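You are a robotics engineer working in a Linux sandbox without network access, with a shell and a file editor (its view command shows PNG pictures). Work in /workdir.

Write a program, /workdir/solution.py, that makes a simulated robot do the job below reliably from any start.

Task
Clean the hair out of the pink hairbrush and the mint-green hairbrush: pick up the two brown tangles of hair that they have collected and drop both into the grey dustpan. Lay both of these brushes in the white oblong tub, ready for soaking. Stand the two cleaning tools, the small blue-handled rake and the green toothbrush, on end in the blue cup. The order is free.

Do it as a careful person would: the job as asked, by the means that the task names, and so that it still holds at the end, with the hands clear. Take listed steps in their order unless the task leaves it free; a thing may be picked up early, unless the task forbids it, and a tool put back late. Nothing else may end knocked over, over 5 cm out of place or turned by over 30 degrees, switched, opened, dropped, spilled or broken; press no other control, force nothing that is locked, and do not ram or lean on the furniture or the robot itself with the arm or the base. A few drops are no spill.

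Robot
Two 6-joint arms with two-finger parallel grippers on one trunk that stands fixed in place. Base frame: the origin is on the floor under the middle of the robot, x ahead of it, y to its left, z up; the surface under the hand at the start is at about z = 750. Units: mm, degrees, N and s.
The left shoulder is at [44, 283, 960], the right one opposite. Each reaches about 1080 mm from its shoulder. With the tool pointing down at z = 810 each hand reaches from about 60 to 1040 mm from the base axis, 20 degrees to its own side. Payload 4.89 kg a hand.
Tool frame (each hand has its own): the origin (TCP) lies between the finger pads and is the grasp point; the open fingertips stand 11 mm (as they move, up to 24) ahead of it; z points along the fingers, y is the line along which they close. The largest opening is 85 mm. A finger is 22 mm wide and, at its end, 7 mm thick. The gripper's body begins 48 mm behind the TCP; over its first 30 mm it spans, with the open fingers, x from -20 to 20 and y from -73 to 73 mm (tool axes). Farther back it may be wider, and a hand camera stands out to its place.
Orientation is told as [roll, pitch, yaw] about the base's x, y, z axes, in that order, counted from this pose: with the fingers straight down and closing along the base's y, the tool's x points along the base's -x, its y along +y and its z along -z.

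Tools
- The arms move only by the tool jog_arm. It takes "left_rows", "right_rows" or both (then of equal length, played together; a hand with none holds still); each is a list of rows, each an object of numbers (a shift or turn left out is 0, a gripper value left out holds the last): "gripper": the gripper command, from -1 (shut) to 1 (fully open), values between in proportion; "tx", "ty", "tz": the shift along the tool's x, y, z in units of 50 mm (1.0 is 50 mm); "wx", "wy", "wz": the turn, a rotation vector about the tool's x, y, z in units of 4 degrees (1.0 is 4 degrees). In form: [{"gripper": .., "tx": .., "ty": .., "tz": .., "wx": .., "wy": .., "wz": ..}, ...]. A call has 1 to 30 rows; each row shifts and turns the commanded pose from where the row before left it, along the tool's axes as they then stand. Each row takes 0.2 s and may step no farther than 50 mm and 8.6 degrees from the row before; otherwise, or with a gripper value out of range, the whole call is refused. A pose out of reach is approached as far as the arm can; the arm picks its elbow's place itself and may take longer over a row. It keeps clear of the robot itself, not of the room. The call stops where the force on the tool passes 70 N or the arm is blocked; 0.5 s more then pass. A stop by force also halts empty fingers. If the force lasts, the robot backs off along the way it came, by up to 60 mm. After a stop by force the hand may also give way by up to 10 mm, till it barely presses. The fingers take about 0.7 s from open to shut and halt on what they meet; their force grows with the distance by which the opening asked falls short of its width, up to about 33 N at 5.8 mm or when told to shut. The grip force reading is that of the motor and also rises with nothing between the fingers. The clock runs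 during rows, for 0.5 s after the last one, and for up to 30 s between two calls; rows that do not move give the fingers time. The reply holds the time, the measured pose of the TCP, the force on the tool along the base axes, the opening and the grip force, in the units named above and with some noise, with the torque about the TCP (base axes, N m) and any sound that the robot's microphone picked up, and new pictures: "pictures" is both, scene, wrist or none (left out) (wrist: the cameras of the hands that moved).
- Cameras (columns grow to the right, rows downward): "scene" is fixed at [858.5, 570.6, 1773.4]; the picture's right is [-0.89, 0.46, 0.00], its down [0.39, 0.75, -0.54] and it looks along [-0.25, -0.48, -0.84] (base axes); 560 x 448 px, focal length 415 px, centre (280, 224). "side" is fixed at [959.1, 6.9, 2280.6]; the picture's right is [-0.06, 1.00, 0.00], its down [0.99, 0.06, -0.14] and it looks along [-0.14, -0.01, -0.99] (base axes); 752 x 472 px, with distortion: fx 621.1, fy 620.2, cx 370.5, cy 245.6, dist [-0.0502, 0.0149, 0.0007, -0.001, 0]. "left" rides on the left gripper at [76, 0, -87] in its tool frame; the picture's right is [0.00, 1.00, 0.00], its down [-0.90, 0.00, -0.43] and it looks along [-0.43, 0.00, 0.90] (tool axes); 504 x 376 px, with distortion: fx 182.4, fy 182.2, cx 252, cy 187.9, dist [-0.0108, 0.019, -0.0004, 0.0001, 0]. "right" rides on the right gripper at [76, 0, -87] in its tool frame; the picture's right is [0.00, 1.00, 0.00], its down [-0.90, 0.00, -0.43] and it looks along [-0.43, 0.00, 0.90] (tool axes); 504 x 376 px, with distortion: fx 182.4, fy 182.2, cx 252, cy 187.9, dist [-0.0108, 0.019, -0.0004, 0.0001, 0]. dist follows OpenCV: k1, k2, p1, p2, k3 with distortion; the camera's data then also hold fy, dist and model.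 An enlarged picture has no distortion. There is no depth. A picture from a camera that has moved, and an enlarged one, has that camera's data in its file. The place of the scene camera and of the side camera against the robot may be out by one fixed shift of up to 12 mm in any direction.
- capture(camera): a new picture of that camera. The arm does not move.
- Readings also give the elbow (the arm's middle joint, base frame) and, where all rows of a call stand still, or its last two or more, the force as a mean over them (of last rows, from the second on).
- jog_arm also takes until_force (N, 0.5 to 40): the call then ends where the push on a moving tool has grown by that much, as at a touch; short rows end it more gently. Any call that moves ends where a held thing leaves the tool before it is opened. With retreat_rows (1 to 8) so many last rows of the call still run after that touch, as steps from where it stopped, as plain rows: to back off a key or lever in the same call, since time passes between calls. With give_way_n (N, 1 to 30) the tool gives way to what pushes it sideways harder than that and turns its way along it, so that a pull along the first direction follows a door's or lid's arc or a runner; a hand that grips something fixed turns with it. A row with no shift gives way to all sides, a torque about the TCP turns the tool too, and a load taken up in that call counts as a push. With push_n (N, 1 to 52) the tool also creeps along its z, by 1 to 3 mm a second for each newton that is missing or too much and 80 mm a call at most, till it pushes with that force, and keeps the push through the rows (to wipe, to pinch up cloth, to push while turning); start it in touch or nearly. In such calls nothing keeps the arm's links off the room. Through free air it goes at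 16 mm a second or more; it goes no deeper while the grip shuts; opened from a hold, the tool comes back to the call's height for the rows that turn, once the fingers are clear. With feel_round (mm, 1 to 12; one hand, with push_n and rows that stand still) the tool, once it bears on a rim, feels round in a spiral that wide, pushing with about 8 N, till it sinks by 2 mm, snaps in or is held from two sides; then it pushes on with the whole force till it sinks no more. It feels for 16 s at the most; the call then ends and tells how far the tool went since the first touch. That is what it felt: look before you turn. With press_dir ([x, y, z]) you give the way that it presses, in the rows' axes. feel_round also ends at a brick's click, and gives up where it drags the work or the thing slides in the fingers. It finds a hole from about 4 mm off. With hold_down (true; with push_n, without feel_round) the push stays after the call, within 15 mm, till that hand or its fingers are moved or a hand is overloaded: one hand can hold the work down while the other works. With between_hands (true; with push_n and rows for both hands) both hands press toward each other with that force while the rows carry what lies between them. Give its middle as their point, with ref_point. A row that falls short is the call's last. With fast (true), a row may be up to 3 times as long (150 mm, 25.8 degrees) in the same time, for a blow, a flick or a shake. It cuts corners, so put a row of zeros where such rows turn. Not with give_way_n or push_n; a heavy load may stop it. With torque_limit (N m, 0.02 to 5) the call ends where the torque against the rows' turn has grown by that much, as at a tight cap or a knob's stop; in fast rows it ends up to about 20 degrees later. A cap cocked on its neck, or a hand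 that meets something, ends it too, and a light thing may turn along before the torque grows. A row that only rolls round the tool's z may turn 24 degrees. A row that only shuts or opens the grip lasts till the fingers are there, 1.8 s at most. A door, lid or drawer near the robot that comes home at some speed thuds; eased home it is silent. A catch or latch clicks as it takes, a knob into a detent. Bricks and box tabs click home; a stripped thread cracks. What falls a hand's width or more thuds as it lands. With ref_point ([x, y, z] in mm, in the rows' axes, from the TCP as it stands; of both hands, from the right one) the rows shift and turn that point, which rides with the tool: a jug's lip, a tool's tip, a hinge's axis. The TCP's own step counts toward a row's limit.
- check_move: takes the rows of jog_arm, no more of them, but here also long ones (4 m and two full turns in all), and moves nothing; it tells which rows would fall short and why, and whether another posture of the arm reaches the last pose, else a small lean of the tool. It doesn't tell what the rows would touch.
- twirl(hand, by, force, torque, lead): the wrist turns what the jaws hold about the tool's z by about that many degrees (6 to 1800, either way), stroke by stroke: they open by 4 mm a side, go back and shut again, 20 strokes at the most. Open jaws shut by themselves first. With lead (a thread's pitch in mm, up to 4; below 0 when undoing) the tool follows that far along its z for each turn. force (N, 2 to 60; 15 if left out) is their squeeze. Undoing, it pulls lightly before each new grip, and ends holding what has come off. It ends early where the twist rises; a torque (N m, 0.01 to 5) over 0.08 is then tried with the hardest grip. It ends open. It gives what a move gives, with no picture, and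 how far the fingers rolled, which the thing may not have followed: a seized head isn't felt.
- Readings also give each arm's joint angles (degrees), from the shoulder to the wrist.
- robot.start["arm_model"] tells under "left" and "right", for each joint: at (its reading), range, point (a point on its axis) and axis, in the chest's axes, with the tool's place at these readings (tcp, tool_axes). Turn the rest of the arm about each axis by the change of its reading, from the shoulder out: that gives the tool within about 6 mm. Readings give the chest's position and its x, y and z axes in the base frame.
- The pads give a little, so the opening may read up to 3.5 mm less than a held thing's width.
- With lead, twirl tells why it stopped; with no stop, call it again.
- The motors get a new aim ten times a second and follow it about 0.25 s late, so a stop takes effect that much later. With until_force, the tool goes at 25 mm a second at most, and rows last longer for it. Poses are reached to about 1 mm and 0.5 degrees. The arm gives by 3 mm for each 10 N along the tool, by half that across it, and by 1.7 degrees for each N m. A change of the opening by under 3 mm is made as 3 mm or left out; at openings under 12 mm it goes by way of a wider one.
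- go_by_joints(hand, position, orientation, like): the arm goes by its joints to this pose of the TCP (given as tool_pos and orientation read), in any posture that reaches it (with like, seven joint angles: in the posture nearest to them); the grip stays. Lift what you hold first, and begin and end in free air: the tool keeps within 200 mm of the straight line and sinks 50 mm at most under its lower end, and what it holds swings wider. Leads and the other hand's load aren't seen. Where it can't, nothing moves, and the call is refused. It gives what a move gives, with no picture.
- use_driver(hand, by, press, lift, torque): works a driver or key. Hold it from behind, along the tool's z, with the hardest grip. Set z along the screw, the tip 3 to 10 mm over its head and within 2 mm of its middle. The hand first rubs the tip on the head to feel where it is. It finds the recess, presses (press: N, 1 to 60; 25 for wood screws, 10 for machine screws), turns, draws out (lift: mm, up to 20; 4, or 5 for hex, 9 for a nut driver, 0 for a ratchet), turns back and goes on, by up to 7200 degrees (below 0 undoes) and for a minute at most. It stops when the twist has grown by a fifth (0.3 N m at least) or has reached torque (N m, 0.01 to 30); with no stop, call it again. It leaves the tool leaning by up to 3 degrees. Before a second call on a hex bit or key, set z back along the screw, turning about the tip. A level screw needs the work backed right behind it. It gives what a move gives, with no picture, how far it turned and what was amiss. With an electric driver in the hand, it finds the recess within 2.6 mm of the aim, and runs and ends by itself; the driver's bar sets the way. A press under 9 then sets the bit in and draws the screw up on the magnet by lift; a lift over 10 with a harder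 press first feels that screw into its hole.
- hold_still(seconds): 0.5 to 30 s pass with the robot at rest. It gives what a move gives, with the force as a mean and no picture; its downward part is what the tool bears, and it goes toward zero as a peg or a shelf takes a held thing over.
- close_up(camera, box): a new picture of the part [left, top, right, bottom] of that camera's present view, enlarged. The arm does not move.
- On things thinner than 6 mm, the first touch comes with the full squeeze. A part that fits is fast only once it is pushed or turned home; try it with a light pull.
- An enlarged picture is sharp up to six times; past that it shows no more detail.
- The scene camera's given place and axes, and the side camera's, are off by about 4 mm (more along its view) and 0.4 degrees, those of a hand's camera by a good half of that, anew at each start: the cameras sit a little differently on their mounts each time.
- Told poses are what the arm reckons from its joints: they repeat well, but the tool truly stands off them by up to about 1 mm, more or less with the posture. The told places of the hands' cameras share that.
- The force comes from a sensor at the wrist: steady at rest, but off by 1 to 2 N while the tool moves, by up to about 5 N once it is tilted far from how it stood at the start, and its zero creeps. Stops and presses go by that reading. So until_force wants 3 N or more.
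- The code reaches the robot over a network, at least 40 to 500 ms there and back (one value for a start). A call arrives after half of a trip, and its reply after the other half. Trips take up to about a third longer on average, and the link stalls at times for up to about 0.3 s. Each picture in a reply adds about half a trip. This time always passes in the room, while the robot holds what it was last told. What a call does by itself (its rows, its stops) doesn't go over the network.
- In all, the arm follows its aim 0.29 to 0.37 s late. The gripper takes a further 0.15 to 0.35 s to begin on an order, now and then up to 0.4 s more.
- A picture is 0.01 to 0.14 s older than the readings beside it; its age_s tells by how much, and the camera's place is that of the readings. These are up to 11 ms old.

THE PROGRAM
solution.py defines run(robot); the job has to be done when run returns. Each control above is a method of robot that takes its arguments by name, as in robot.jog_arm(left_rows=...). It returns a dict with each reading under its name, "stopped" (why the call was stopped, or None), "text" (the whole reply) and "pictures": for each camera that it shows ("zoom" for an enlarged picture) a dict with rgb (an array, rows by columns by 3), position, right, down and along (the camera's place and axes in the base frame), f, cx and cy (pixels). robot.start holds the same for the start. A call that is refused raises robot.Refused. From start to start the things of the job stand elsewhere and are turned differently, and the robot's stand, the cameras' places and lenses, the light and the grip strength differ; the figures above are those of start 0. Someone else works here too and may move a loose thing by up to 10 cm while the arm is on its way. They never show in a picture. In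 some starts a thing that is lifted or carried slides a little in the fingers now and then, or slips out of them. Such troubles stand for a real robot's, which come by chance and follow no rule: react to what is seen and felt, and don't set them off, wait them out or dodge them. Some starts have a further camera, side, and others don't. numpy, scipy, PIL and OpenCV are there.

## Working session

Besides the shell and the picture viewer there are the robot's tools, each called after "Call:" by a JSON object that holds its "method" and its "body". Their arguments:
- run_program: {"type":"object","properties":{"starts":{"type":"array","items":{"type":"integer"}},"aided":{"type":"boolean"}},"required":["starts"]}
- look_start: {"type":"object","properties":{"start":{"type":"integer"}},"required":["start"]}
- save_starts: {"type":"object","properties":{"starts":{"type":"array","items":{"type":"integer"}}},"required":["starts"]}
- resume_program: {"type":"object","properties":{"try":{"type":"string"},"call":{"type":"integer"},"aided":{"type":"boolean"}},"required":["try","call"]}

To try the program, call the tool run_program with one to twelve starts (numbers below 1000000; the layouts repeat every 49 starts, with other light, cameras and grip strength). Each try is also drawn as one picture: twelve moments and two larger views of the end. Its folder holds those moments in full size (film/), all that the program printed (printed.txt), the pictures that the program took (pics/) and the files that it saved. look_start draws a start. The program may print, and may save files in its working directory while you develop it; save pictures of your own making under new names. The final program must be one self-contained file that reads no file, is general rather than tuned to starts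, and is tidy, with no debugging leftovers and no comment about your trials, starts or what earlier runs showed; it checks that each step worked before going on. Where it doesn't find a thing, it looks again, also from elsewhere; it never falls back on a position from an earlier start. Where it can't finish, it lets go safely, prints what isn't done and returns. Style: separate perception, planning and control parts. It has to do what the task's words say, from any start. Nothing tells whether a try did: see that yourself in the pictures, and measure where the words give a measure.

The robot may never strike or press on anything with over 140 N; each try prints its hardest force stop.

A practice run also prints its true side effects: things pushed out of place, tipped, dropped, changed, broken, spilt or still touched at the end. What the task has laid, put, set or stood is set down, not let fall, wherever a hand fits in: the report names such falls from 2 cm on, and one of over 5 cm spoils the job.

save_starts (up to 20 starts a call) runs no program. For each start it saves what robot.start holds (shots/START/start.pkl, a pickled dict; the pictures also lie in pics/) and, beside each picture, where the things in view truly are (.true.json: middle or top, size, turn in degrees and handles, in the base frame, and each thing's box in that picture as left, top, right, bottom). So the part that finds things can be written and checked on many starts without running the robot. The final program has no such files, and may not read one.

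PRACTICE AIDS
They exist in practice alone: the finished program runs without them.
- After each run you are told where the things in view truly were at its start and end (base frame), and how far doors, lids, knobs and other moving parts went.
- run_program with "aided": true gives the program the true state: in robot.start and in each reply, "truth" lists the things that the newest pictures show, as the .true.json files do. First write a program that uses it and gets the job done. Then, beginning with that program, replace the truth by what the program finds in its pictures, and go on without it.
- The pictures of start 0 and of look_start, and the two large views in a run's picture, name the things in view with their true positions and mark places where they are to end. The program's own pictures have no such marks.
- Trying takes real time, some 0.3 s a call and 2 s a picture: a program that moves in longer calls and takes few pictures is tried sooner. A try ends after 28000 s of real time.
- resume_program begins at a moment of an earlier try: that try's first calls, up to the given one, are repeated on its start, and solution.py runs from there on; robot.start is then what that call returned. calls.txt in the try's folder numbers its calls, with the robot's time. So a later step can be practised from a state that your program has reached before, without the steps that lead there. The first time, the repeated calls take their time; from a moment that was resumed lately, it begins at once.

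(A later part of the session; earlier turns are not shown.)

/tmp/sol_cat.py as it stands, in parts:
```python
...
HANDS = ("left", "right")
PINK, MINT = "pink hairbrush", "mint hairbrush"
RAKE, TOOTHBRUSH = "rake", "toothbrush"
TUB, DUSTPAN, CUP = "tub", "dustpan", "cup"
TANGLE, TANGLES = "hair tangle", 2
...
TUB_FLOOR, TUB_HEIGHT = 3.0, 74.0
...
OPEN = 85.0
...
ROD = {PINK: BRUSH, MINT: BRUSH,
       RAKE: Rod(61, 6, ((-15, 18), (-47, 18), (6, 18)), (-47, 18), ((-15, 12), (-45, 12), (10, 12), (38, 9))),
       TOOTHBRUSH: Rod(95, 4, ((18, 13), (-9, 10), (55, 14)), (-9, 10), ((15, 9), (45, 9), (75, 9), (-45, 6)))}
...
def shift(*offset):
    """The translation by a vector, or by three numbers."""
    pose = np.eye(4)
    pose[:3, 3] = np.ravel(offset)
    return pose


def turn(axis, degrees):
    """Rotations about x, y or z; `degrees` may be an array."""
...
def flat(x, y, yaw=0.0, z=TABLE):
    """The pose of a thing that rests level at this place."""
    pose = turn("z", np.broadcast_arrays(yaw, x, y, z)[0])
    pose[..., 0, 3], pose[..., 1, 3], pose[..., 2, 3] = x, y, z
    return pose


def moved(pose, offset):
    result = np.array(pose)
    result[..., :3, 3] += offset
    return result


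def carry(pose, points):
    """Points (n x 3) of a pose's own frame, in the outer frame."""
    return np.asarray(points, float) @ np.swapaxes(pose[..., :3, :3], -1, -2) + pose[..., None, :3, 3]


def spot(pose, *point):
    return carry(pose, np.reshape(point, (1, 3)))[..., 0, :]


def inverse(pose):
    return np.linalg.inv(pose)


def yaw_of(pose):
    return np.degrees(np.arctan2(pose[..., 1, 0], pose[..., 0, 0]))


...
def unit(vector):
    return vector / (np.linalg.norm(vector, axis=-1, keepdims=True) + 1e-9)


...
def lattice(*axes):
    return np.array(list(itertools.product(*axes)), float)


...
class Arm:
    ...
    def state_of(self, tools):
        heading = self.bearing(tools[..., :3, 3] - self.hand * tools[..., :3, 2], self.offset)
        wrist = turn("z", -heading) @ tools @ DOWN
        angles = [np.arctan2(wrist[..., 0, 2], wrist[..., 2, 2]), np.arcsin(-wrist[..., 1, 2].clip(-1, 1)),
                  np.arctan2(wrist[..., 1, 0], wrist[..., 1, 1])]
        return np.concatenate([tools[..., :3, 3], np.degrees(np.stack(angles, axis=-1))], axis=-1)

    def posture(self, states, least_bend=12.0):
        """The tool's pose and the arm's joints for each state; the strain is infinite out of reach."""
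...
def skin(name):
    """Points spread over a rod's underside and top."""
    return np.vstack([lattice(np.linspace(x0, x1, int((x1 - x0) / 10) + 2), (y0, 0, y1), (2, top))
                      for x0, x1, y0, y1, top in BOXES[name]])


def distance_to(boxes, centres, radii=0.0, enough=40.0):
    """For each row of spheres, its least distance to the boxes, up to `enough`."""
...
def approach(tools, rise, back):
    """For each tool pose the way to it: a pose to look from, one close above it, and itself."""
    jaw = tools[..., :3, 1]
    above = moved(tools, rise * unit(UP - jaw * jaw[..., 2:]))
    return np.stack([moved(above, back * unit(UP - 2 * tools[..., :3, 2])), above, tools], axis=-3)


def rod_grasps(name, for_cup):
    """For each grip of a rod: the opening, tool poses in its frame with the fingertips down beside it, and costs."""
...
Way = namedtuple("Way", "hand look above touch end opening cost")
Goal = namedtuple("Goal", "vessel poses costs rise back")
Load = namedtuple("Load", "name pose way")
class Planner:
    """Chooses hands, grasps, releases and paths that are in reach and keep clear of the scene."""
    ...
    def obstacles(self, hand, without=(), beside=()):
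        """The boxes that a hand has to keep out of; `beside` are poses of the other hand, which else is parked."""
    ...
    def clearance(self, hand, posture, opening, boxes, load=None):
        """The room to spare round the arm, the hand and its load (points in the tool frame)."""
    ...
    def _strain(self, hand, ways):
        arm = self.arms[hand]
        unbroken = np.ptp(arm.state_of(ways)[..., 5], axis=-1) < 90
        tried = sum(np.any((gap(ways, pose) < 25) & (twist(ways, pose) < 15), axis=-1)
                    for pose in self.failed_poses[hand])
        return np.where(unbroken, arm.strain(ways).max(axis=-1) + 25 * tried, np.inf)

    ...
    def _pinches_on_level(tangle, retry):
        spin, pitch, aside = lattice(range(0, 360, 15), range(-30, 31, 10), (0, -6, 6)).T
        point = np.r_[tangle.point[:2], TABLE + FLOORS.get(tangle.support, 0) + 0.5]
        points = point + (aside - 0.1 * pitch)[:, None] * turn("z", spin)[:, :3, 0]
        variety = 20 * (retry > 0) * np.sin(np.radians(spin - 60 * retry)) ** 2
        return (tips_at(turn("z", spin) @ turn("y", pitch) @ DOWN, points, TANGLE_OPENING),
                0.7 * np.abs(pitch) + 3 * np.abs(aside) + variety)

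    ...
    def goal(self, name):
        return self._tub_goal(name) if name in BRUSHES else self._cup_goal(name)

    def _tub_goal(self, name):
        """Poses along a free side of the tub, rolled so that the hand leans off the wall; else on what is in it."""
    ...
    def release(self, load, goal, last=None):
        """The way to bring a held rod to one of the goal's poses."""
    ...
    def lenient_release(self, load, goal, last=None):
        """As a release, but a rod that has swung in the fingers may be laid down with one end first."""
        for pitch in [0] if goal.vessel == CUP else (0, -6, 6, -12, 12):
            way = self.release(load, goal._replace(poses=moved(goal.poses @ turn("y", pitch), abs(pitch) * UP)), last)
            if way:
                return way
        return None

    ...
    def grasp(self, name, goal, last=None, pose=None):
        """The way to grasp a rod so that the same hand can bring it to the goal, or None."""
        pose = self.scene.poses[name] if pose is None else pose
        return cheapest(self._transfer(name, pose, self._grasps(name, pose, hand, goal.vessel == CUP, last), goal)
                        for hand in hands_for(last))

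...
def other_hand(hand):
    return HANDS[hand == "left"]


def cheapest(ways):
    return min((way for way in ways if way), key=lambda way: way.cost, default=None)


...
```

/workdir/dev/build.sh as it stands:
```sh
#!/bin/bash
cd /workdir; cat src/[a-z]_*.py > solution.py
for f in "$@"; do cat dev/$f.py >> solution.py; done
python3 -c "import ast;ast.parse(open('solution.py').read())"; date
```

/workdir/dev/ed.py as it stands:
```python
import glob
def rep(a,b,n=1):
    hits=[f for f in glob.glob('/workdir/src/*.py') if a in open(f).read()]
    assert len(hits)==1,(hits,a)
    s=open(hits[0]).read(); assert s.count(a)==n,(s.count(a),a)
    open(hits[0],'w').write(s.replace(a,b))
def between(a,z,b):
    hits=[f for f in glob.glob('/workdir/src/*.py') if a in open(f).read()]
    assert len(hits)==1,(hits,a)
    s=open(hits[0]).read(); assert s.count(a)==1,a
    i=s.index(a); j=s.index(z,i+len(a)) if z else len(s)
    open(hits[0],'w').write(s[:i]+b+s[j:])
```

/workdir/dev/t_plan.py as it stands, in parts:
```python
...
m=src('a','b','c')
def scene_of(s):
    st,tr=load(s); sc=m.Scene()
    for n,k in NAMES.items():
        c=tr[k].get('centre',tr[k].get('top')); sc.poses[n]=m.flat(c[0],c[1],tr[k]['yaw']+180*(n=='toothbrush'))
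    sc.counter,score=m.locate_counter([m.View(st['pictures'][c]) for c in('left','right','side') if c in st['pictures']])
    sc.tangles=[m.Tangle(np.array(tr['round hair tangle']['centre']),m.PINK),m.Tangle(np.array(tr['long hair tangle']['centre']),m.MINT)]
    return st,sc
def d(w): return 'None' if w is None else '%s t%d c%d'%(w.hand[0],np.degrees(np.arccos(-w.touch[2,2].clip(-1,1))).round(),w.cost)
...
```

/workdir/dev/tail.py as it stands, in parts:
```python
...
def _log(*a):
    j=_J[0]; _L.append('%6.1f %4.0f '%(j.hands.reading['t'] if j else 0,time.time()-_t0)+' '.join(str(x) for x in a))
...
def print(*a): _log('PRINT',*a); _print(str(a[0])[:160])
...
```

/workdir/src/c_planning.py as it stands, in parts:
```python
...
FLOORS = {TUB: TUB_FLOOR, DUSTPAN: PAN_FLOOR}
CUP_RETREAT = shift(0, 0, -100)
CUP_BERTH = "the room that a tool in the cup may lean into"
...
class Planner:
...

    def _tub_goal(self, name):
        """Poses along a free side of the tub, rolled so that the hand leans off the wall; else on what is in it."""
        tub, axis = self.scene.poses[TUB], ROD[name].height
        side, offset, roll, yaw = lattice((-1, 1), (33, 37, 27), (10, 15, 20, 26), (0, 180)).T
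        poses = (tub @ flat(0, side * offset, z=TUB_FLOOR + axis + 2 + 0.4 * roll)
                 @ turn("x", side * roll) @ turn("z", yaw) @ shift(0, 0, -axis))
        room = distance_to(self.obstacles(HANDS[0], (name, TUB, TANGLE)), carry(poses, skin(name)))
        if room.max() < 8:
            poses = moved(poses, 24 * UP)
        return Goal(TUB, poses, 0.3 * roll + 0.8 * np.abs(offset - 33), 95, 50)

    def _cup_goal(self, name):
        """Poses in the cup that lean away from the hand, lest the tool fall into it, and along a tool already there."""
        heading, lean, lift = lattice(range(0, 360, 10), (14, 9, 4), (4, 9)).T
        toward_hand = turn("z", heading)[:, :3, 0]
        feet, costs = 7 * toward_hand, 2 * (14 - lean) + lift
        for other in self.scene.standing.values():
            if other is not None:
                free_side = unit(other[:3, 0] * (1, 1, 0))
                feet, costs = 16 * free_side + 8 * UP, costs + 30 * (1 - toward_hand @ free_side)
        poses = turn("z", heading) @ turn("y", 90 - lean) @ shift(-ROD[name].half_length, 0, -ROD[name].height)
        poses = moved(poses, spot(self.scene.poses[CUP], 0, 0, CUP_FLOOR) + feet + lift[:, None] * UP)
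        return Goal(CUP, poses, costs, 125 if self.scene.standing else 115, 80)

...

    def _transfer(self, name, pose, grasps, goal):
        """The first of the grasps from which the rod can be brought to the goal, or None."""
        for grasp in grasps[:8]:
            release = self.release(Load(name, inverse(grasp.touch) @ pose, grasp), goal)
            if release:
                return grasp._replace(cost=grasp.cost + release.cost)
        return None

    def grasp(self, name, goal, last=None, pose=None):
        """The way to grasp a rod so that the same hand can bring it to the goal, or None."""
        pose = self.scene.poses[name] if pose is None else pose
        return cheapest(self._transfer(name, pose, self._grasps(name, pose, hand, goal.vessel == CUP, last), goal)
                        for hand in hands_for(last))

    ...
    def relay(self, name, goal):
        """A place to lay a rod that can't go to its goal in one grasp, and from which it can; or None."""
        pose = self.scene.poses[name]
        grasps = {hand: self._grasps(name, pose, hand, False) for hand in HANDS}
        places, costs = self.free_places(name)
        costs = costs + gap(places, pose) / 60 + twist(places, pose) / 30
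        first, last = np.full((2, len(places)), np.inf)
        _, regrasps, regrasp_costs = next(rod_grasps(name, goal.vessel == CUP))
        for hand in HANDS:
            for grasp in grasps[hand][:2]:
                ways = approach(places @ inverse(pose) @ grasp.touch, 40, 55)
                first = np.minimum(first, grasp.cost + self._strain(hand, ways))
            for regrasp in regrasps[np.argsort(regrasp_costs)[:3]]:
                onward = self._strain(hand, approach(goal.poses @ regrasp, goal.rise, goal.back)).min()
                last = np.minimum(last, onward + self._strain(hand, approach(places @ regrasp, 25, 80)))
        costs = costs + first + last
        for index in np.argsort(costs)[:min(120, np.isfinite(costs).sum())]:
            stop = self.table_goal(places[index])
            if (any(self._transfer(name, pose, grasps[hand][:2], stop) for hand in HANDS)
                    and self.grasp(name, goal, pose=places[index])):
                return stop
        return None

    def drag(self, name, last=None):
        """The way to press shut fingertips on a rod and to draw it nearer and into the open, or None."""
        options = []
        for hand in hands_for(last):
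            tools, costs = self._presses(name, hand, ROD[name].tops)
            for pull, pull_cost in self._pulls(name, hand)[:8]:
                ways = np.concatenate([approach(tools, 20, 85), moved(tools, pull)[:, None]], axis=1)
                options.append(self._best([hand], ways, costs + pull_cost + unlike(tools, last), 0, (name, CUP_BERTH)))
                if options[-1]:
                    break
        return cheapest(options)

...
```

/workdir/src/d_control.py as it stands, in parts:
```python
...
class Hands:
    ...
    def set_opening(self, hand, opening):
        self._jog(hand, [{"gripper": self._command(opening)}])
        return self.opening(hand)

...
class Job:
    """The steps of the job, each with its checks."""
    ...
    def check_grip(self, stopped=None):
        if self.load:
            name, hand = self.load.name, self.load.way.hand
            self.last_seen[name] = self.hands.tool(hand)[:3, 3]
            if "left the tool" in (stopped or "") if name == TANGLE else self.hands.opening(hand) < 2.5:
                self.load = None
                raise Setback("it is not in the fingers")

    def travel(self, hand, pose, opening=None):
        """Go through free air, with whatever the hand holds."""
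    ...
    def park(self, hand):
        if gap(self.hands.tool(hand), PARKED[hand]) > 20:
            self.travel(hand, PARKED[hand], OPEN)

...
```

View /workdir/viz/bad_move35.png

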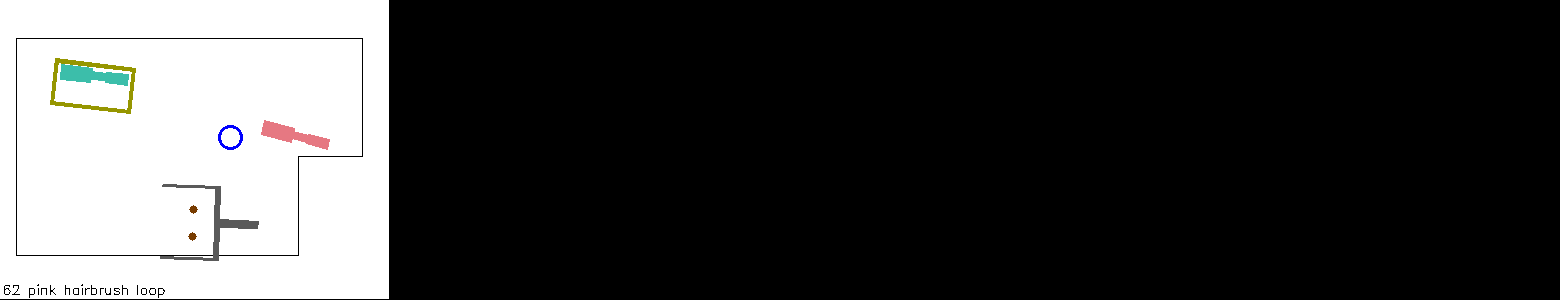

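```bash
cd /workdir/dev; cat > t_tubreach.py <<'E'
from t_plan import *
st,sc=scene_of(0); P=m.Planner(st,sc)
sc.counter=m.flat(800,-400); sc.tangles=[]
for yaw in (90,60,30,0,120,150):
  o=[]
  for X in range(880,1060,20):
    sc.poses={m.TUB:m.flat(X,340,yaw)}; x=''
    for n in m.BRUSHES:
        g=P.goal(n); w=None
        for y in (90,-90):
            p=m.flat(600,100,y); w=w or P.grasp(n,g,pose=p)
        if not w: x+='-'; break
        held=m.inverse(w.touch)@p; q=P.release(m.Load(n,held,w),g).touch@held; sc.poses[n]=m.flat(*q[:2,3],m.yaw_of(q))
        l=m.inverse(sc.poses[m.TUB])@q; x+='%d/%d/%s '%(l[1,3],l[2,3],d(w).split()[1])
    o.append('%d:%s'%(X,x))
    if x=='-': break
  print(yaw,' | '.join(o),flush=True)
E
OMP_NUM_THREADS=1 timeout 550 python3 t_tubreach.py; cat /tmp/st2.txt
```

```text
90 880:-35/13/t0 28/11/t0  | 900:-35/13/t0 - | 920:-35/13/t0 - | 940:-39/16/t0 - | 960:-39/16/t0 - | 980:-39/16/t0 - | 1000:-39/16/t0 - | 1020:-39/16/t0 - | 1040:-39/16/t0 -
60 880:-35/13/t0 28/11/t0  | 900:-35/13/t0 28/11/t0  | 920:-35/13/t0 28/11/t10  | 940:-35/13/t0 - | 960:-39/16/t0 - | 980:-39/16/t0 - | 1000:-39/16/t0 - | 1020:-39/16/t0 - | 1040:-39/16/t0 -
30 880:-35/13/t0 35/13/t0  | 900:-35/13/t0 35/13/t0  | 920:-35/13/t0 28/11/t0  | 940:-35/13/t0 28/11/t10  | 960:-39/16/t0 28/11/t10  | 980:-39/16/t0 28/11/t20  | 1000:-39/16/t0 - | 1020:-39/16/t0 - | 1040:-39/16/t10 -
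0 880:35/13/t0 -35/13/t0  | 900:35/13/t0 -35/13/t0  | 920:35/13/t0 -35/13/t0  | 940:35/13/t0 -35/13/t0  | 960:-35/13/t0 35/13/t10  | 980:-35/13/t10 35/13/t10  | 1000:-35/13/t10 35/13/t10  | 1020:-39/16/t10 - | 1040:-
120 880:-35/13/t0 35/13/t0  | 900:-35/13/t0 28/11/t0  | 920:-35/13/t0 28/11/t10  | 940:-35/13/t0 28/11/t20  | 960:-39/16/t0 - | 980:-39/16/t0 - | 1000:-39/16/t0 - | 1020:-39/16/t0 - | 1040:-39/16/t10 -
150 880:-35/13/t0 35/13/t0  | 900:-35/13/t0 35/13/t0  | 920:-35/13/t0 35/13/t0  | 940:-35/13/t0 28/11/t10  | 960:-35/13/t0 28/11/t10  | 980:-35/13/t0 28/11/t10  | 1000:-39/16/t0 28/11/t20  | 1020:-39/16/t10 - | 1040:-39/16/t10 -
131 26 pink hairbrush loop
```

```bash
cd /workdir/dev; cat /tmp/st2.txt; kill -- -$(cat /tmp/bash_jobs.1000/d0670028af10/pid) 2>/dev/null; export OMP_NUM_THREADS=1; (python3 t_plan.py r $(seq 0 17) > /tmp/pa.txt &  python3 t_plan.py r $(seq 18 34) > /tmp/pb.txt; wait); cat /tmp/pa.txt /tmp/pb.txt > /tmp/plan_before.txt
python3 - <<'E'
from ed import *
between('''    def _tub_goal(self, name):''','''    def _cup_goal''','''    def _tub_goal(self, name):
        """Free poses in the tub: the best kind of berth, and the next kinds as long as no hand easily gets to one."""
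        tub, axis = self.scene.poses[TUB], ROD[name].height
        boxes = self.obstacles(HANDS[0], (name, TUB, TANGLE))
        opening, grasps, grasp_costs = next(rod_grasps(name, False))
        plain = [Way(hand, *[grasps[np.argmin(grasp_costs)]] * 4, opening, 0) for hand in HANDS]
        goal = Goal(TUB, np.zeros((0, 4, 4)), np.zeros(0), 95, 50)
        for kind, berths in enumerate(TUB_BERTHS):
            side, which, yaw = lattice((-1, 1), range(len(berths)), (0, 180)).T
            offset, roll, lift = berths[which.astype(int)].T
            poses = (tub @ flat(0, side * offset, z=TUB_FLOOR + axis + 2 + 0.4 * np.abs(roll) + lift)
                     @ turn("x", side * roll) @ turn("z", yaw) @ shift(0, 0, -axis))
            costs = 0.3 * roll + 0.8 * np.abs(offset - 33) + MAKESHIFT * kind
            free = distance_to(boxes, carry(poses, skin(name))) > 3
            goal = goal._replace(poses=np.vstack([goal.poses, poses[free]]), costs=np.r_[goal.costs, costs[free]])
            if free.any() and self._transfer(name, np.eye(4), plain, goal):
                break
        return goal

''')
between('''    def _transfer(self, name, pose, grasps, goal):''','''    def grasp(self''','''    def _in_easy_reach(self, hand, goal, held):
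        """The goal without the poses to which a hand can't bring a rod, held like this, with reach to spare."""
        arm = self.arms[hand]
        above = approach(goal.poses @ inverse(held), goal.rise, goal.back)[:, 1]
        strain = arm.strain(moved(above, 12 * unit(above[:, :3, 3] - arm.base)))
        return goal._replace(poses=goal.poses[np.isfinite(strain)], costs=goal.costs[np.isfinite(strain)])

    def _transfer(self, name, pose, grasps, goal):
        """The best of the first few grasps from which the rod can be brought to the goal, or None."""
        options = []
        for grasp in grasps:
            load = Load(name, inverse(grasp.touch) @ pose, grasp)
            near = self._in_easy_reach(grasp.hand, goal, load.pose)
            if len(near.poses):
                release = self.release(load, near)
                options.append(release and grasp._replace(cost=grasp.cost + release.cost))
                if len(options) == 8 or release and release.cost < MAKESHIFT:
                    break
        return cheapest(options)

''')
rep('''            for regrasp in regrasps[np.argsort(regrasp_costs)[:3]]:
                onward = self._strain(hand, approach(goal.poses @ regrasp, goal.rise, goal.back)).min()
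                last = np.minimum(last, onward + self._strain(hand, approach(places @ regrasp, 25, 80)))
''','''            onward = regrasp_costs + [self._onward_cost(hand, goal, regrasp) for regrasp in regrasps]
            for index in np.argsort(onward)[:3]:
                ways = approach(places @ regrasps[index], 25, 80)
                last = np.minimum(last, onward[index] + self._strain(hand, ways))
''')
rep('''    def drag(self, name, last=None):''','''    def _onward_cost(self, hand, goal, grasp):
        """The least cost, collisions aside, of reaching the goal with the tool at this pose in the rod's frame."""
        near = self._in_easy_reach(hand, goal, inverse(grasp))
        ways = approach(near.poses @ grasp, goal.rise, goal.back)
        return np.min(near.costs + self._strain(hand, ways[:, 1:]), initial=np.inf)

    def drag(self, name, last=None):''')
rep('''CUP_RETREAT = shift''','''# Berths for a brush in the tub as (offset from its middle, roll that leans the hand off the wall, height):
# along a side, close beside the other brush, and on top of it.
TUB_BERTHS = (lattice((33, 37, 27), (10, 15, 20, 26), [0]),
              np.array([(21, 5, 0), (15, 0, 0), (10, -4, 0), (6, -8, 0)]),
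              lattice((15, 27, 33), (10, 15, 20, 26), [28]))
MAKESHIFT = 60.0
CUP_RETREAT = shift''')
E
python3 lint.py; timeout 400 python3 t_tubreach.py
```

```text
131 26 pink hairbrush loop
unused []
unknown set()
unused in update {'goal'}
long [] lines 1841
90 880:-35/13/t0 28/11/t0  | 900:-35/13/t0 -35/41/t0  | 920:-35/13/t0 -35/44/t0  | 940:-39/16/t0 -35/44/t0  | 960:-39/16/t0 -35/44/t0  | 980:-39/16/t0 -35/44/t0  | 1000:-39/16/t0 -35/44/t0  | 1020:-39/16/t0 -35/44/t0  | 1040:-39/16/t0 -29/44/t0 
60 880:-35/13/t0 28/11/t0  | 900:-35/13/t0 28/11/t10  | 920:-35/13/t0 28/11/t20  | 940:-35/13/t0 -35/44/t0  | 960:-39/16/t0 -35/44/t0  | 980:-39/16/t0 -35/44/t10  | 1000:-39/16/t0 -35/44/t10  | 1020:-39/16/t0 -29/44/t20  | 1040:-39/16/t10 -35/44/t10 
30 880:-35/13/t0 35/13/t0  | 900:-35/13/t0 35/13/t0  | 920:-35/13/t0 28/11/t10  | 940:-35/13/t0 28/11/t10  | 960:-39/16/t0 28/11/t20  | 980:-39/16/t0 34/37/t20  | 1000:-39/16/t0 34/37/t20  | 1020:-39/16/t10 -35/44/t20  | 1040:-39/16/t10 -35/44/t20 
0 880:35/13/t0 -35/13/t0  | 900:35/13/t0 -35/13/t0  | 920:35/13/t0 -35/13/t0  | 940:35/13/t0 -35/13/t0  | 960:-35/13/t0 35/13/t10  | 980:-35/13/t10 35/13/t10  | 1000:-35/13/t10 35/13/t10  | 1020:39/16/t30 -28/11/t20  | 1040:39/16/t30 -39/16/t10 
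120 880:-35/13/t0 35/13/t0  | 900:-35/13/t0 28/11/t10  | 920:-35/13/t0 28/11/t10  | 940:-35/13/t0 28/11/t20  | 960:-39/16/t0 -35/44/t10  | 980:-39/16/t0 -35/44/t10  | 1000:-39/16/t0 -35/44/t10  | 1020:-39/16/t0 -35/44/t20  | 1040:-39/16/t10 -29/44/t20 
150 880:-35/13/t0 35/13/t0  | 900:-35/13/t0 35/13/t0  | 920:-35/13/t0 35/13/t0  | 940:-35/13/t0 28/11/t10  | 960:-35/13/t0 35/13/t10  | 980:-35/13/t0 28/11/t20  | 1000:-39/16/t0 34/37/t20  | 1020:-39/16/t10 -35/44/t20  | 1040:-39/16/t10 -35/44/t20 
```

```bash
cd /workdir/dev; cat > t_berth.py <<'E'
from t_plan import *
st,sc=scene_of(0); P=m.Planner(st,sc)
sc.counter=m.flat(800,-400); sc.tangles=[]
tub=m.flat(800,340,90); sc.poses={m.TUB:tub,m.MINT:tub@m.flat(0,-35,0,3)}
A=P.arms['left']; boxes=P.obstacles('left',(m.TANGLE,))
for gi,(opening,gs,c) in enumerate(m.rod_grasps(m.PINK,False)):
  g=gs[np.argmin(c)]
  for yaw in (0,180):
    print('grip',gi,'yaw',yaw)
    for off in (28,24,20,17,14,10,6,2):
        o=[]
        for roll in (10,7,4,0,-4,-8):
            p=tub@m.flat(0,off,z=11+.4*abs(roll))@m.turn('x',roll)@m.turn('z',yaw)@m.shift(0,0,-6)
            w=m.approach((p@g)[None],95,50)[0]; po=A.posture(np.linspace(*A.state_of(w[1:]),4))
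            o.append('%5.1f/%5.1f'%(P.clearance('left',po,opening-11,boxes).min(),m.distance_to(boxes,m.carry(po.tool,m.carry(m.inverse(g),m.skin(m.PINK)))).min()))
        print(off,' '.join(o))
  break
E
python3 t_berth.py
```

```text
grip 0 yaw 0
28  -2.7/ 11.5  -7.1/ 12.0 -11.7/ 12.0 -14.1/ 12.0 -14.7/ 11.5 -12.3/  9.9
24   0.8/  7.5  -3.7/  8.5  -7.7/  9.6 -11.9/ 11.0 -14.2/ 10.8 -13.7/ 10.7
20   4.3/  3.7   0.1/  4.7  -3.7/  5.8  -7.9/  7.0 -11.8/  6.8 -14.4/  6.7
17   5.1/  1.5   3.0/  2.2  -0.7/  3.1  -4.9/  4.0  -8.8/  3.8 -12.6/  3.7
14   5.1/  1.5   5.1/  1.7   2.3/  1.3  -3.3/  1.0  -7.4/  0.8 -10.0/  0.7
10   4.4/ -1.9   4.9/ -2.3   5.1/ -2.7  -0.3/ -3.0  -5.3/ -3.2  -9.9/ -3.3
6   0.7/ -3.9   0.9/ -3.9   1.2/ -3.9   1.5/ -4.0  -1.9/ -7.2  -7.0/ -7.3
2  -3.1/ -3.9  -2.9/ -3.9  -2.7/ -3.9  -2.5/ -4.0  -2.5/ -7.3  -3.2/-10.6
grip 0 yaw 180
28  -2.7/ 12.0  -7.1/ 12.0 -11.7/ 12.0 -14.1/ 12.0 -14.7/ 11.5 -12.3/  9.9
24  -2.0/ 12.0  -3.7/ 12.0  -7.7/ 12.0 -11.9/ 12.0 -14.2/ 12.0 -13.7/ 12.0
20  -5.8/ 11.9  -4.7/ 12.0  -3.7/ 12.0  -7.9/ 12.0 -11.8/ 12.0 -14.4/ 12.0
17  -8.0/  9.7  -7.2/ 10.2  -6.3/ 10.5  -4.9/ 11.0  -8.8/ 10.8 -12.6/ 10.6
14  -8.1/  6.9  -7.9/  7.2  -7.8/  7.5  -7.2/  8.0  -7.4/  7.8 -10.0/  7.6
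10  -8.8/  2.9  -8.2/  3.2  -7.8/  3.5  -7.7/  4.0  -6.5/  3.8  -9.9/  3.6
6 -12.5/ -1.1 -12.2/ -0.8 -11.5/ -0.5 -10.5/  0.0 -10.5/ -0.2 -10.4/ -0.4
2 -14.0/ -5.1 -14.0/ -4.8 -14.0/ -4.5 -14.0/ -4.0 -14.0/ -4.2 -14.0/ -4.4
```

```bash
cd /workdir/dev; export OMP_NUM_THREADS=1
python3 - <<'E'
from ed import *
between('''    def _tub_goal(self, name):''','''    def _cup_goal''','''    def _tub_goal(self, name):
        """Free poses along the tub's sides, and makeshift ones too if no hand easily gets to one of those."""
        opening, grasps, costs = next(rod_grasps(name, False))
        plain_grasps = [Way(hand, *[grasps[np.argmin(costs)]] * 4, opening, 0) for hand in HANDS]
        goal = self._berths_goal(name, SIDE_BERTHS)
        if self._transfer(name, np.eye(4), plain_grasps, goal):
            return goal
        return self._berths_goal(name, np.vstack([SIDE_BERTHS, MAKESHIFT_BERTHS]))

    def _berths_goal(self, name, berths):
        tub, axis = self.scene.poses[TUB], ROD[name].height
        side, which, yaw = lattice((-1, 1), range(len(berths)), (0, 180)).T
        offset, roll, lift = berths[which.astype(int)].T
        poses = (tub @ flat(0, side * offset, z=TUB_FLOOR + axis + 2 + 0.4 * roll + lift)
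                 @ turn("x", side * roll) @ turn("z", yaw) @ shift(0, 0, -axis))
        costs = 0.3 * roll + np.where(lift > 0, MAKESHIFT_COST + 2 * lift, 0.8 * np.abs(offset - 33))
        free = distance_to(self.obstacles(HANDS[0], (name, TUB, TANGLE)), carry(poses, skin(name))) > 2
        return Goal(TUB, poses[free], costs[free], 95, 50)

''')
between('''# Berths for a brush''','''CUP_RETREAT = shift''','''# Berths for a brush in the tub, as (offset from its middle, roll that leans the hand off the wall, lift).
# The makeshift ones are close beside the other brush or on it.
SIDE_BERTHS = lattice((33, 37, 27), (10, 15, 20, 26), [0])
MAKESHIFT_BERTHS = lattice((-10, 0, 14, 27), (0, 4, 10, 20), (12, 20, 28))
MAKESHIFT_COST = 60.0
''')
rep('release.cost < MAKESHIFT:','release.cost < MAKESHIFT_COST:')
E
python3 lint.py; time timeout 500 python3 t_tubreach.py & (python3 t_plan.py r > /tmp/plan_after.txt); wait; diff <(sed -E 's/ c[0-9]+//g; s/ [0-9]+s$//' /tmp/plan_before.txt) <(sed -E 's/ c[0-9]+//g; s/ [0-9]+s$//' /tmp/plan_after.txt)
```

```text
unused []
unknown set()
unused in update {'goal'}
long [] lines 1840
90 880:-35/13/t0 28/11/t0  | 900:-35/13/t0 14/18/t0  | 920:-35/13/t0 10/17/t0  | 940:-39/16/t0 10/17/t0  | 960:-39/16/t0 14/17/t0  | 980:-39/16/t0 -16/33/t0  | 1000:-39/16/t0 -16/33/t0  | 1020:-39/16/t0 -16/33/t0  | 1040:-39/16/t0 -16/33/t0 
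60 880:-35/13/t0 28/11/t0  | 900:-35/13/t0 28/11/t10  | 920:-35/13/t0 28/11/t20  | 940:-35/13/t0 10/17/t0  | 960:-39/16/t0 13/17/t0  | 980:-39/16/t0 13/17/t10  | 1000:-39/16/t0 14/25/t20  | 1020:-39/16/t0 -16/33/t10  | 1040:-39/16/t10 -16/33/t10 
30 880:-35/13/t0 35/13/t0  | 900:-35/13/t0 35/13/t0  | 920:-35/13/t0 28/11/t10  | 940:-35/13/t0 28/11/t10  | 960:-39/16/t0 28/11/t20  | 980:-39/16/t0 14/17/t10  | 1000:-39/16/t0 14/17/t10  | 1020:-39/16/t10 10/17/t20  | 1040:-39/16/t10 14/25/t20 
0 880:35/13/t0 -35/13/t0  | 900:35/13/t0 -35/13/t0  | 920:35/13/t0 -35/13/t0  | 940:35/13/t0 -35/13/t0  | 960:-35/13/t0 35/13/t10  | 980:-35/13/t10 35/13/t10  | 1000:-35/13/t10 35/13/t10  | 1020:39/16/t30 -28/11/t20  | 1040:39/16/t30 -39/16/t10 
120 880:-35/13/t0 35/13/t0  | 900:-35/13/t0 28/11/t10  | 920:-35/13/t0 28/11/t10  | 940:-35/13/t0 28/11/t20  | 960:-39/16/t0 14/18/t10  | 980:-39/16/t0 10/17/t20  | 1000:-39/16/t0 14/18/t20  | 1020:-39/16/t0 -16/33/t20  | 1040:-39/16/t10 -16/33/t10 
150 880:-35/13/t0 35/13/t0  | 900:-35/13/t0 35/13/t0  | 920:-35/13/t0 35/13/t0  | 940:-35/13/t0 28/11/t10  | 960:-35/13/t0 35/13/t10  | 980:-35/13/t0 28/11/t20  | 1000:-39/16/t0 14/18/t20  | 1020:-39/16/t10 14/18/t20  | 1040:-39/16/t10 28/11/t30 
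1,2c1,2
< 0 mint l t10>t22 | pink relay r t0 l t10>t22 | rake relay l t0 r t28>t48 y180 z823 | toot r t28>t48 y180 z860
< 1 mint l t10>t22 | pink relay r t22 l t10>t22 | rake l t28>t53 y140 z820 | toot r t28>t48 y140 z860
---
> 0 mint l t10>t22 | pink relay r t0 l t0>t20 | rake relay l t0 r t28>t48 y180 z823 | toot r t28>t48 y180 z860
> 1 mint l t10>t22 | pink relay r t22 l t0>t20 | rake l t28>t53 y140 z820 | toot r t28>t48 y140 z860
7,8c7,8
< 6 mint l t11>t22 | pink l t21>t29 | rake r t28>t48 y180 z823 | toot relay l t0 l t28>t53 y150 z862
< 7 mint l t10>t22 | pink relay r t0 l t10>t22 | rake r t28>t48 y180 z823 | toot r t28>t48 y180 z860
---
> 6 mint l t11>t22 | pink l t21>t29 | rake r t28>t48 y180 z823 | toot relay l t0 r t28>t48 y180 z860
> 7 mint l t10>t22 | pink relay r t0 l t0>t20 | rake r t28>t48 y180 z823 | toot r t28>t48 y180 z860
11c11
< 10 mint r t14>t22 | pink l t10>t22 | rake l t28>t53 y140 z820 | toot relay r t0 l t28>t53 y140 z862
---
> 10 mint r t14>t22 | pink l t10>t22 | rake l t28>t53 y140 z820 | toot relay r t0 r t28>t48 y150 z860
16c16
< 15 mint l t22>t25 | pink relay r t20 l t10>t22 | rake r t28>t48 y180 z823 | toot relay l t0 r t28>t48 y180 z860
---
> 15 mint l t22>t25 | pink relay r t20 l t0>t20 | rake r t28>t48 y180 z823 | toot relay l t0 r t28>t48 y180 z860
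19c19
< 18 mint l t10>t22 | pink relay r t0 l t0>t15 | rake relay l t0 r t28>t53 y180 z820 | toot r t28>t48 y180 z860
---
> 18 mint l t10>t22 | pink relay r t0 l t10>t22 | rake relay l t0 r t28>t53 y180 z820 | toot r t28>t48 y180 z860
24c24
< 23 mint l t10>t22 | pink l t20>t28 | rake relay r t0 r t28>t48 y-169 z823 | toot l t28>t58 y150 z863
---
> 23 mint l t10>t22 | pink l t20>t28 | rake relay r t0 r t28>t48 y-169 z823 | toot relay r t0 r t28>t48 y-169 z860
28c28
< 27 mint l t0>t20 | pink relay r t10 l t10>t18 | rake relay r t0 l t28>t48 y150 z823 | toot r t28>t48 y160 z860
---
> 27 mint l t0>t20 | pink relay r t10 l t0>t10 | rake relay r t0 l t28>t48 y150 z823 | toot r t28>t48 y160 z860
31c31
< 30 mint l t10>t22 | pink relay r t0 l t10>t22 | rake l t28>t48 y140 z823 | toot l t28>t48 y140 z860
---
> 30 mint l t10>t22 | pink relay r t0 l t0>t20 | rake l t28>t48 y140 z823 | toot l t28>t48 y140 z860
real	1m5.309s
user	1m3.806s
sys	0m0.267s
```

```bash
cd /workdir; for f in runs/0{19,20,21,22}_*/log.txt; do grep -B1 "not in the fingers" $f | grep -v "PRINT\|^--" | sed -E 's/the commanded pose.*//' | cut -c1-170 | sed "s#^#$(echo $f | cut -d/ -f2) #"; done
```

```text
019_start14  282.6  811 #134 jog l 11 let_go_safely [858.4, 30.0, 878.3] [0, 20, 90] w 0.0 F [-0.8, 0.1, 1.0] stopped in row 11 (left hand): the held thing left the tool; 
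019_start23  314.8  807 #164 jog l 4 put_down/home_in/hover [1008.3, -79.3, 1009.1] [0, -56, -30] w 0.0 F [-1.1, -2.2, 0.8] stopped in row 4 (left hand): the held thing left the tool
020_start49  383.9  861 #159 jog r 7 pick_up/withdraw [487.1, 297.0, 843.7] [0, 28, -172] w 0.0 F [0.4, 0.1, -0.4] stopped in row 5 (right hand): the held thing left the tool; 
020_start56  583.0 1234 #254 jog r 20 put_down/home_in [842.7, -15.9, 956.2] [-26, -4, 82] w 0.0 F [-0.3, 1.2, 0.0] stopped in row 11 (right hand): the held thing left the tool; 
020_start58  200.9  544 #92 jog l 7 pick_up/withdraw [827.4, -161.4, 813.8] [-10, -10, 29] w 0.0 F [0.8, 0.2, -0.5] stopped in row 3 (left hand): the held thing left the tool; 
021_start69  144.4  435 #65 jog l 7 pick_up/withdraw [606.8, -154.9, 883.5] [10, 0, 94] w 0.0 F [0.5, 0.0, 0.0] 
022_start108  183.7  443 #74 jog l 7 pick_up/withdraw [961.4, -30.7, 818.3] [-15, 49, 86] w 0.0 F [0.5, -0.6, -0.1] stopped in row 4 (left hand): the held thing left the tool; 
022_start111  356.8  803 #165 jog l 7 pick_up/withdraw [687.9, 174.2, 834.3] [0, 28, 22] w 0.0 F [-0.8, -0.3, -0.4] stopped in row 5 (left hand): the held thing left the tool; 
```

```bash
cd /workdir/dev; python3 - <<'E'
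from ed import *
rep('lattice(range(0, 360, 15), range(-30, 31, 10), (0, -6, 6)).T','lattice(range(0, 360, 15), range(-50, 51, 10), (0, -6, 6)).T')
from common import *
print({s:[int(x) for x in load(s)[1]['pink hairbrush']['centre'][:2]] for s in range(35)})
open('layouts.py','w').write('_LAY='+repr({s:[int(x) for x in load(s)[1]['pink hairbrush']['centre'][:2]] for s in range(35)})+'\n')
E
cat > sab.py <<'E'
# name, vessel, point in vessel frame, height
_SAB={5:(MINT,TUB,(0,70),150),20:(PINK,TUB,(110,0),150),28:(RAKE,TUB,(0,20),170),10:(TOOTHBRUSH,TUB,(20,30),170),
      0:(PINK,DUSTPAN,(30,115),150),2:(RAKE,DUSTPAN,(0,60),150),4:(TOOTHBRUSH,DUSTPAN,(-30,40),150),6:(MINT,DUSTPAN,(-35,-60),150),
      7:(TOOTHBRUSH,CUP,None,0),9:(RAKE,CUP,None,0),11:(PINK,TUB,None,0),12:(MINT,TUB,None,0)}
_BER={5:[(14,0,12),(14,4,12)],28:[(14,10,20),(14,10,28)],0:[(-10,4,12),(-10,0,12)],7:[(27,20,28),(14,20,28)]}
def _layout(j):
    if not hasattr(j,'lay'):
        c=[t for t in j.hands.robot.start['truth'] if t['name']==PINK][0]['centre'][:2]
        j.lay=min(_LAY,key=lambda s:np.hypot(*np.subtract(_LAY[s],c)))
    return j.lay
_tg=Planner._tub_goal
def _tg2(s,name):
    b=_BER.get(_layout(_J[0]))
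    return s._berths_goal(name,np.array(b,float)) if b and name==PINK else _tg(s,name)
Planner._tub_goal=_tg2
_pd=Job.put_down
def _pd2(s,goal):
    sab=_SAB.get(_layout(s))
    if sab and sab[0]==s.load.name and (sab[2] or goal.vessel):
        _,v,pt,h=_SAB.pop(s.lay); hand=s.load.way.hand
        if pt is None: pose=s.planner.lenient_release(s.load,goal).look
        else:
            tool=s.hands.tool(hand); pose=moved(tool,spot(s.scene.poses[v],*pt,h-20)-(tool@s.load.pose)[:3,3])
        s.park(other_hand(hand)); s.travel(hand,pose); _log('SABOTAGE'); s.hands.set_opening(hand,OPEN); s.hands.set_opening(hand,0); s.check_grip()
    return _pd(s,goal)
Job.put_down=_pd2
E
cd ..; dev/build.sh tail layouts sab
```

```text
{0: [820, -348], 1: [1037, -258], 2: [770, -256], 3: [1077, -97], 4: [696, -284], 5: [848, -301], 6: [848, -116], 7: [863, -263], 8: [1016, -118], 9: [840, -161], 10: [602, -306], 11: [868, -157], 12: [769, -163], 13: [886, -138], 14: [1080, -93], 15: [957, -168], 16: [771, -269], 17: [949, -70], 18: [859, -334], 19: [899, -248], 20: [839, -213], 21: [677, -367], 22: [637, -227], 23: [846, -95], 24: [693, -82], 25: [987, -311], 26: [1059, -168], 27: [930, -180], 28: [888, -305], 29: [838, -181], 30: [791, -375], 31: [779, -183], 32: [879, -118], 33: [1007, -6], 34: [811, -104]}
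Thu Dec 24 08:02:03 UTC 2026
```

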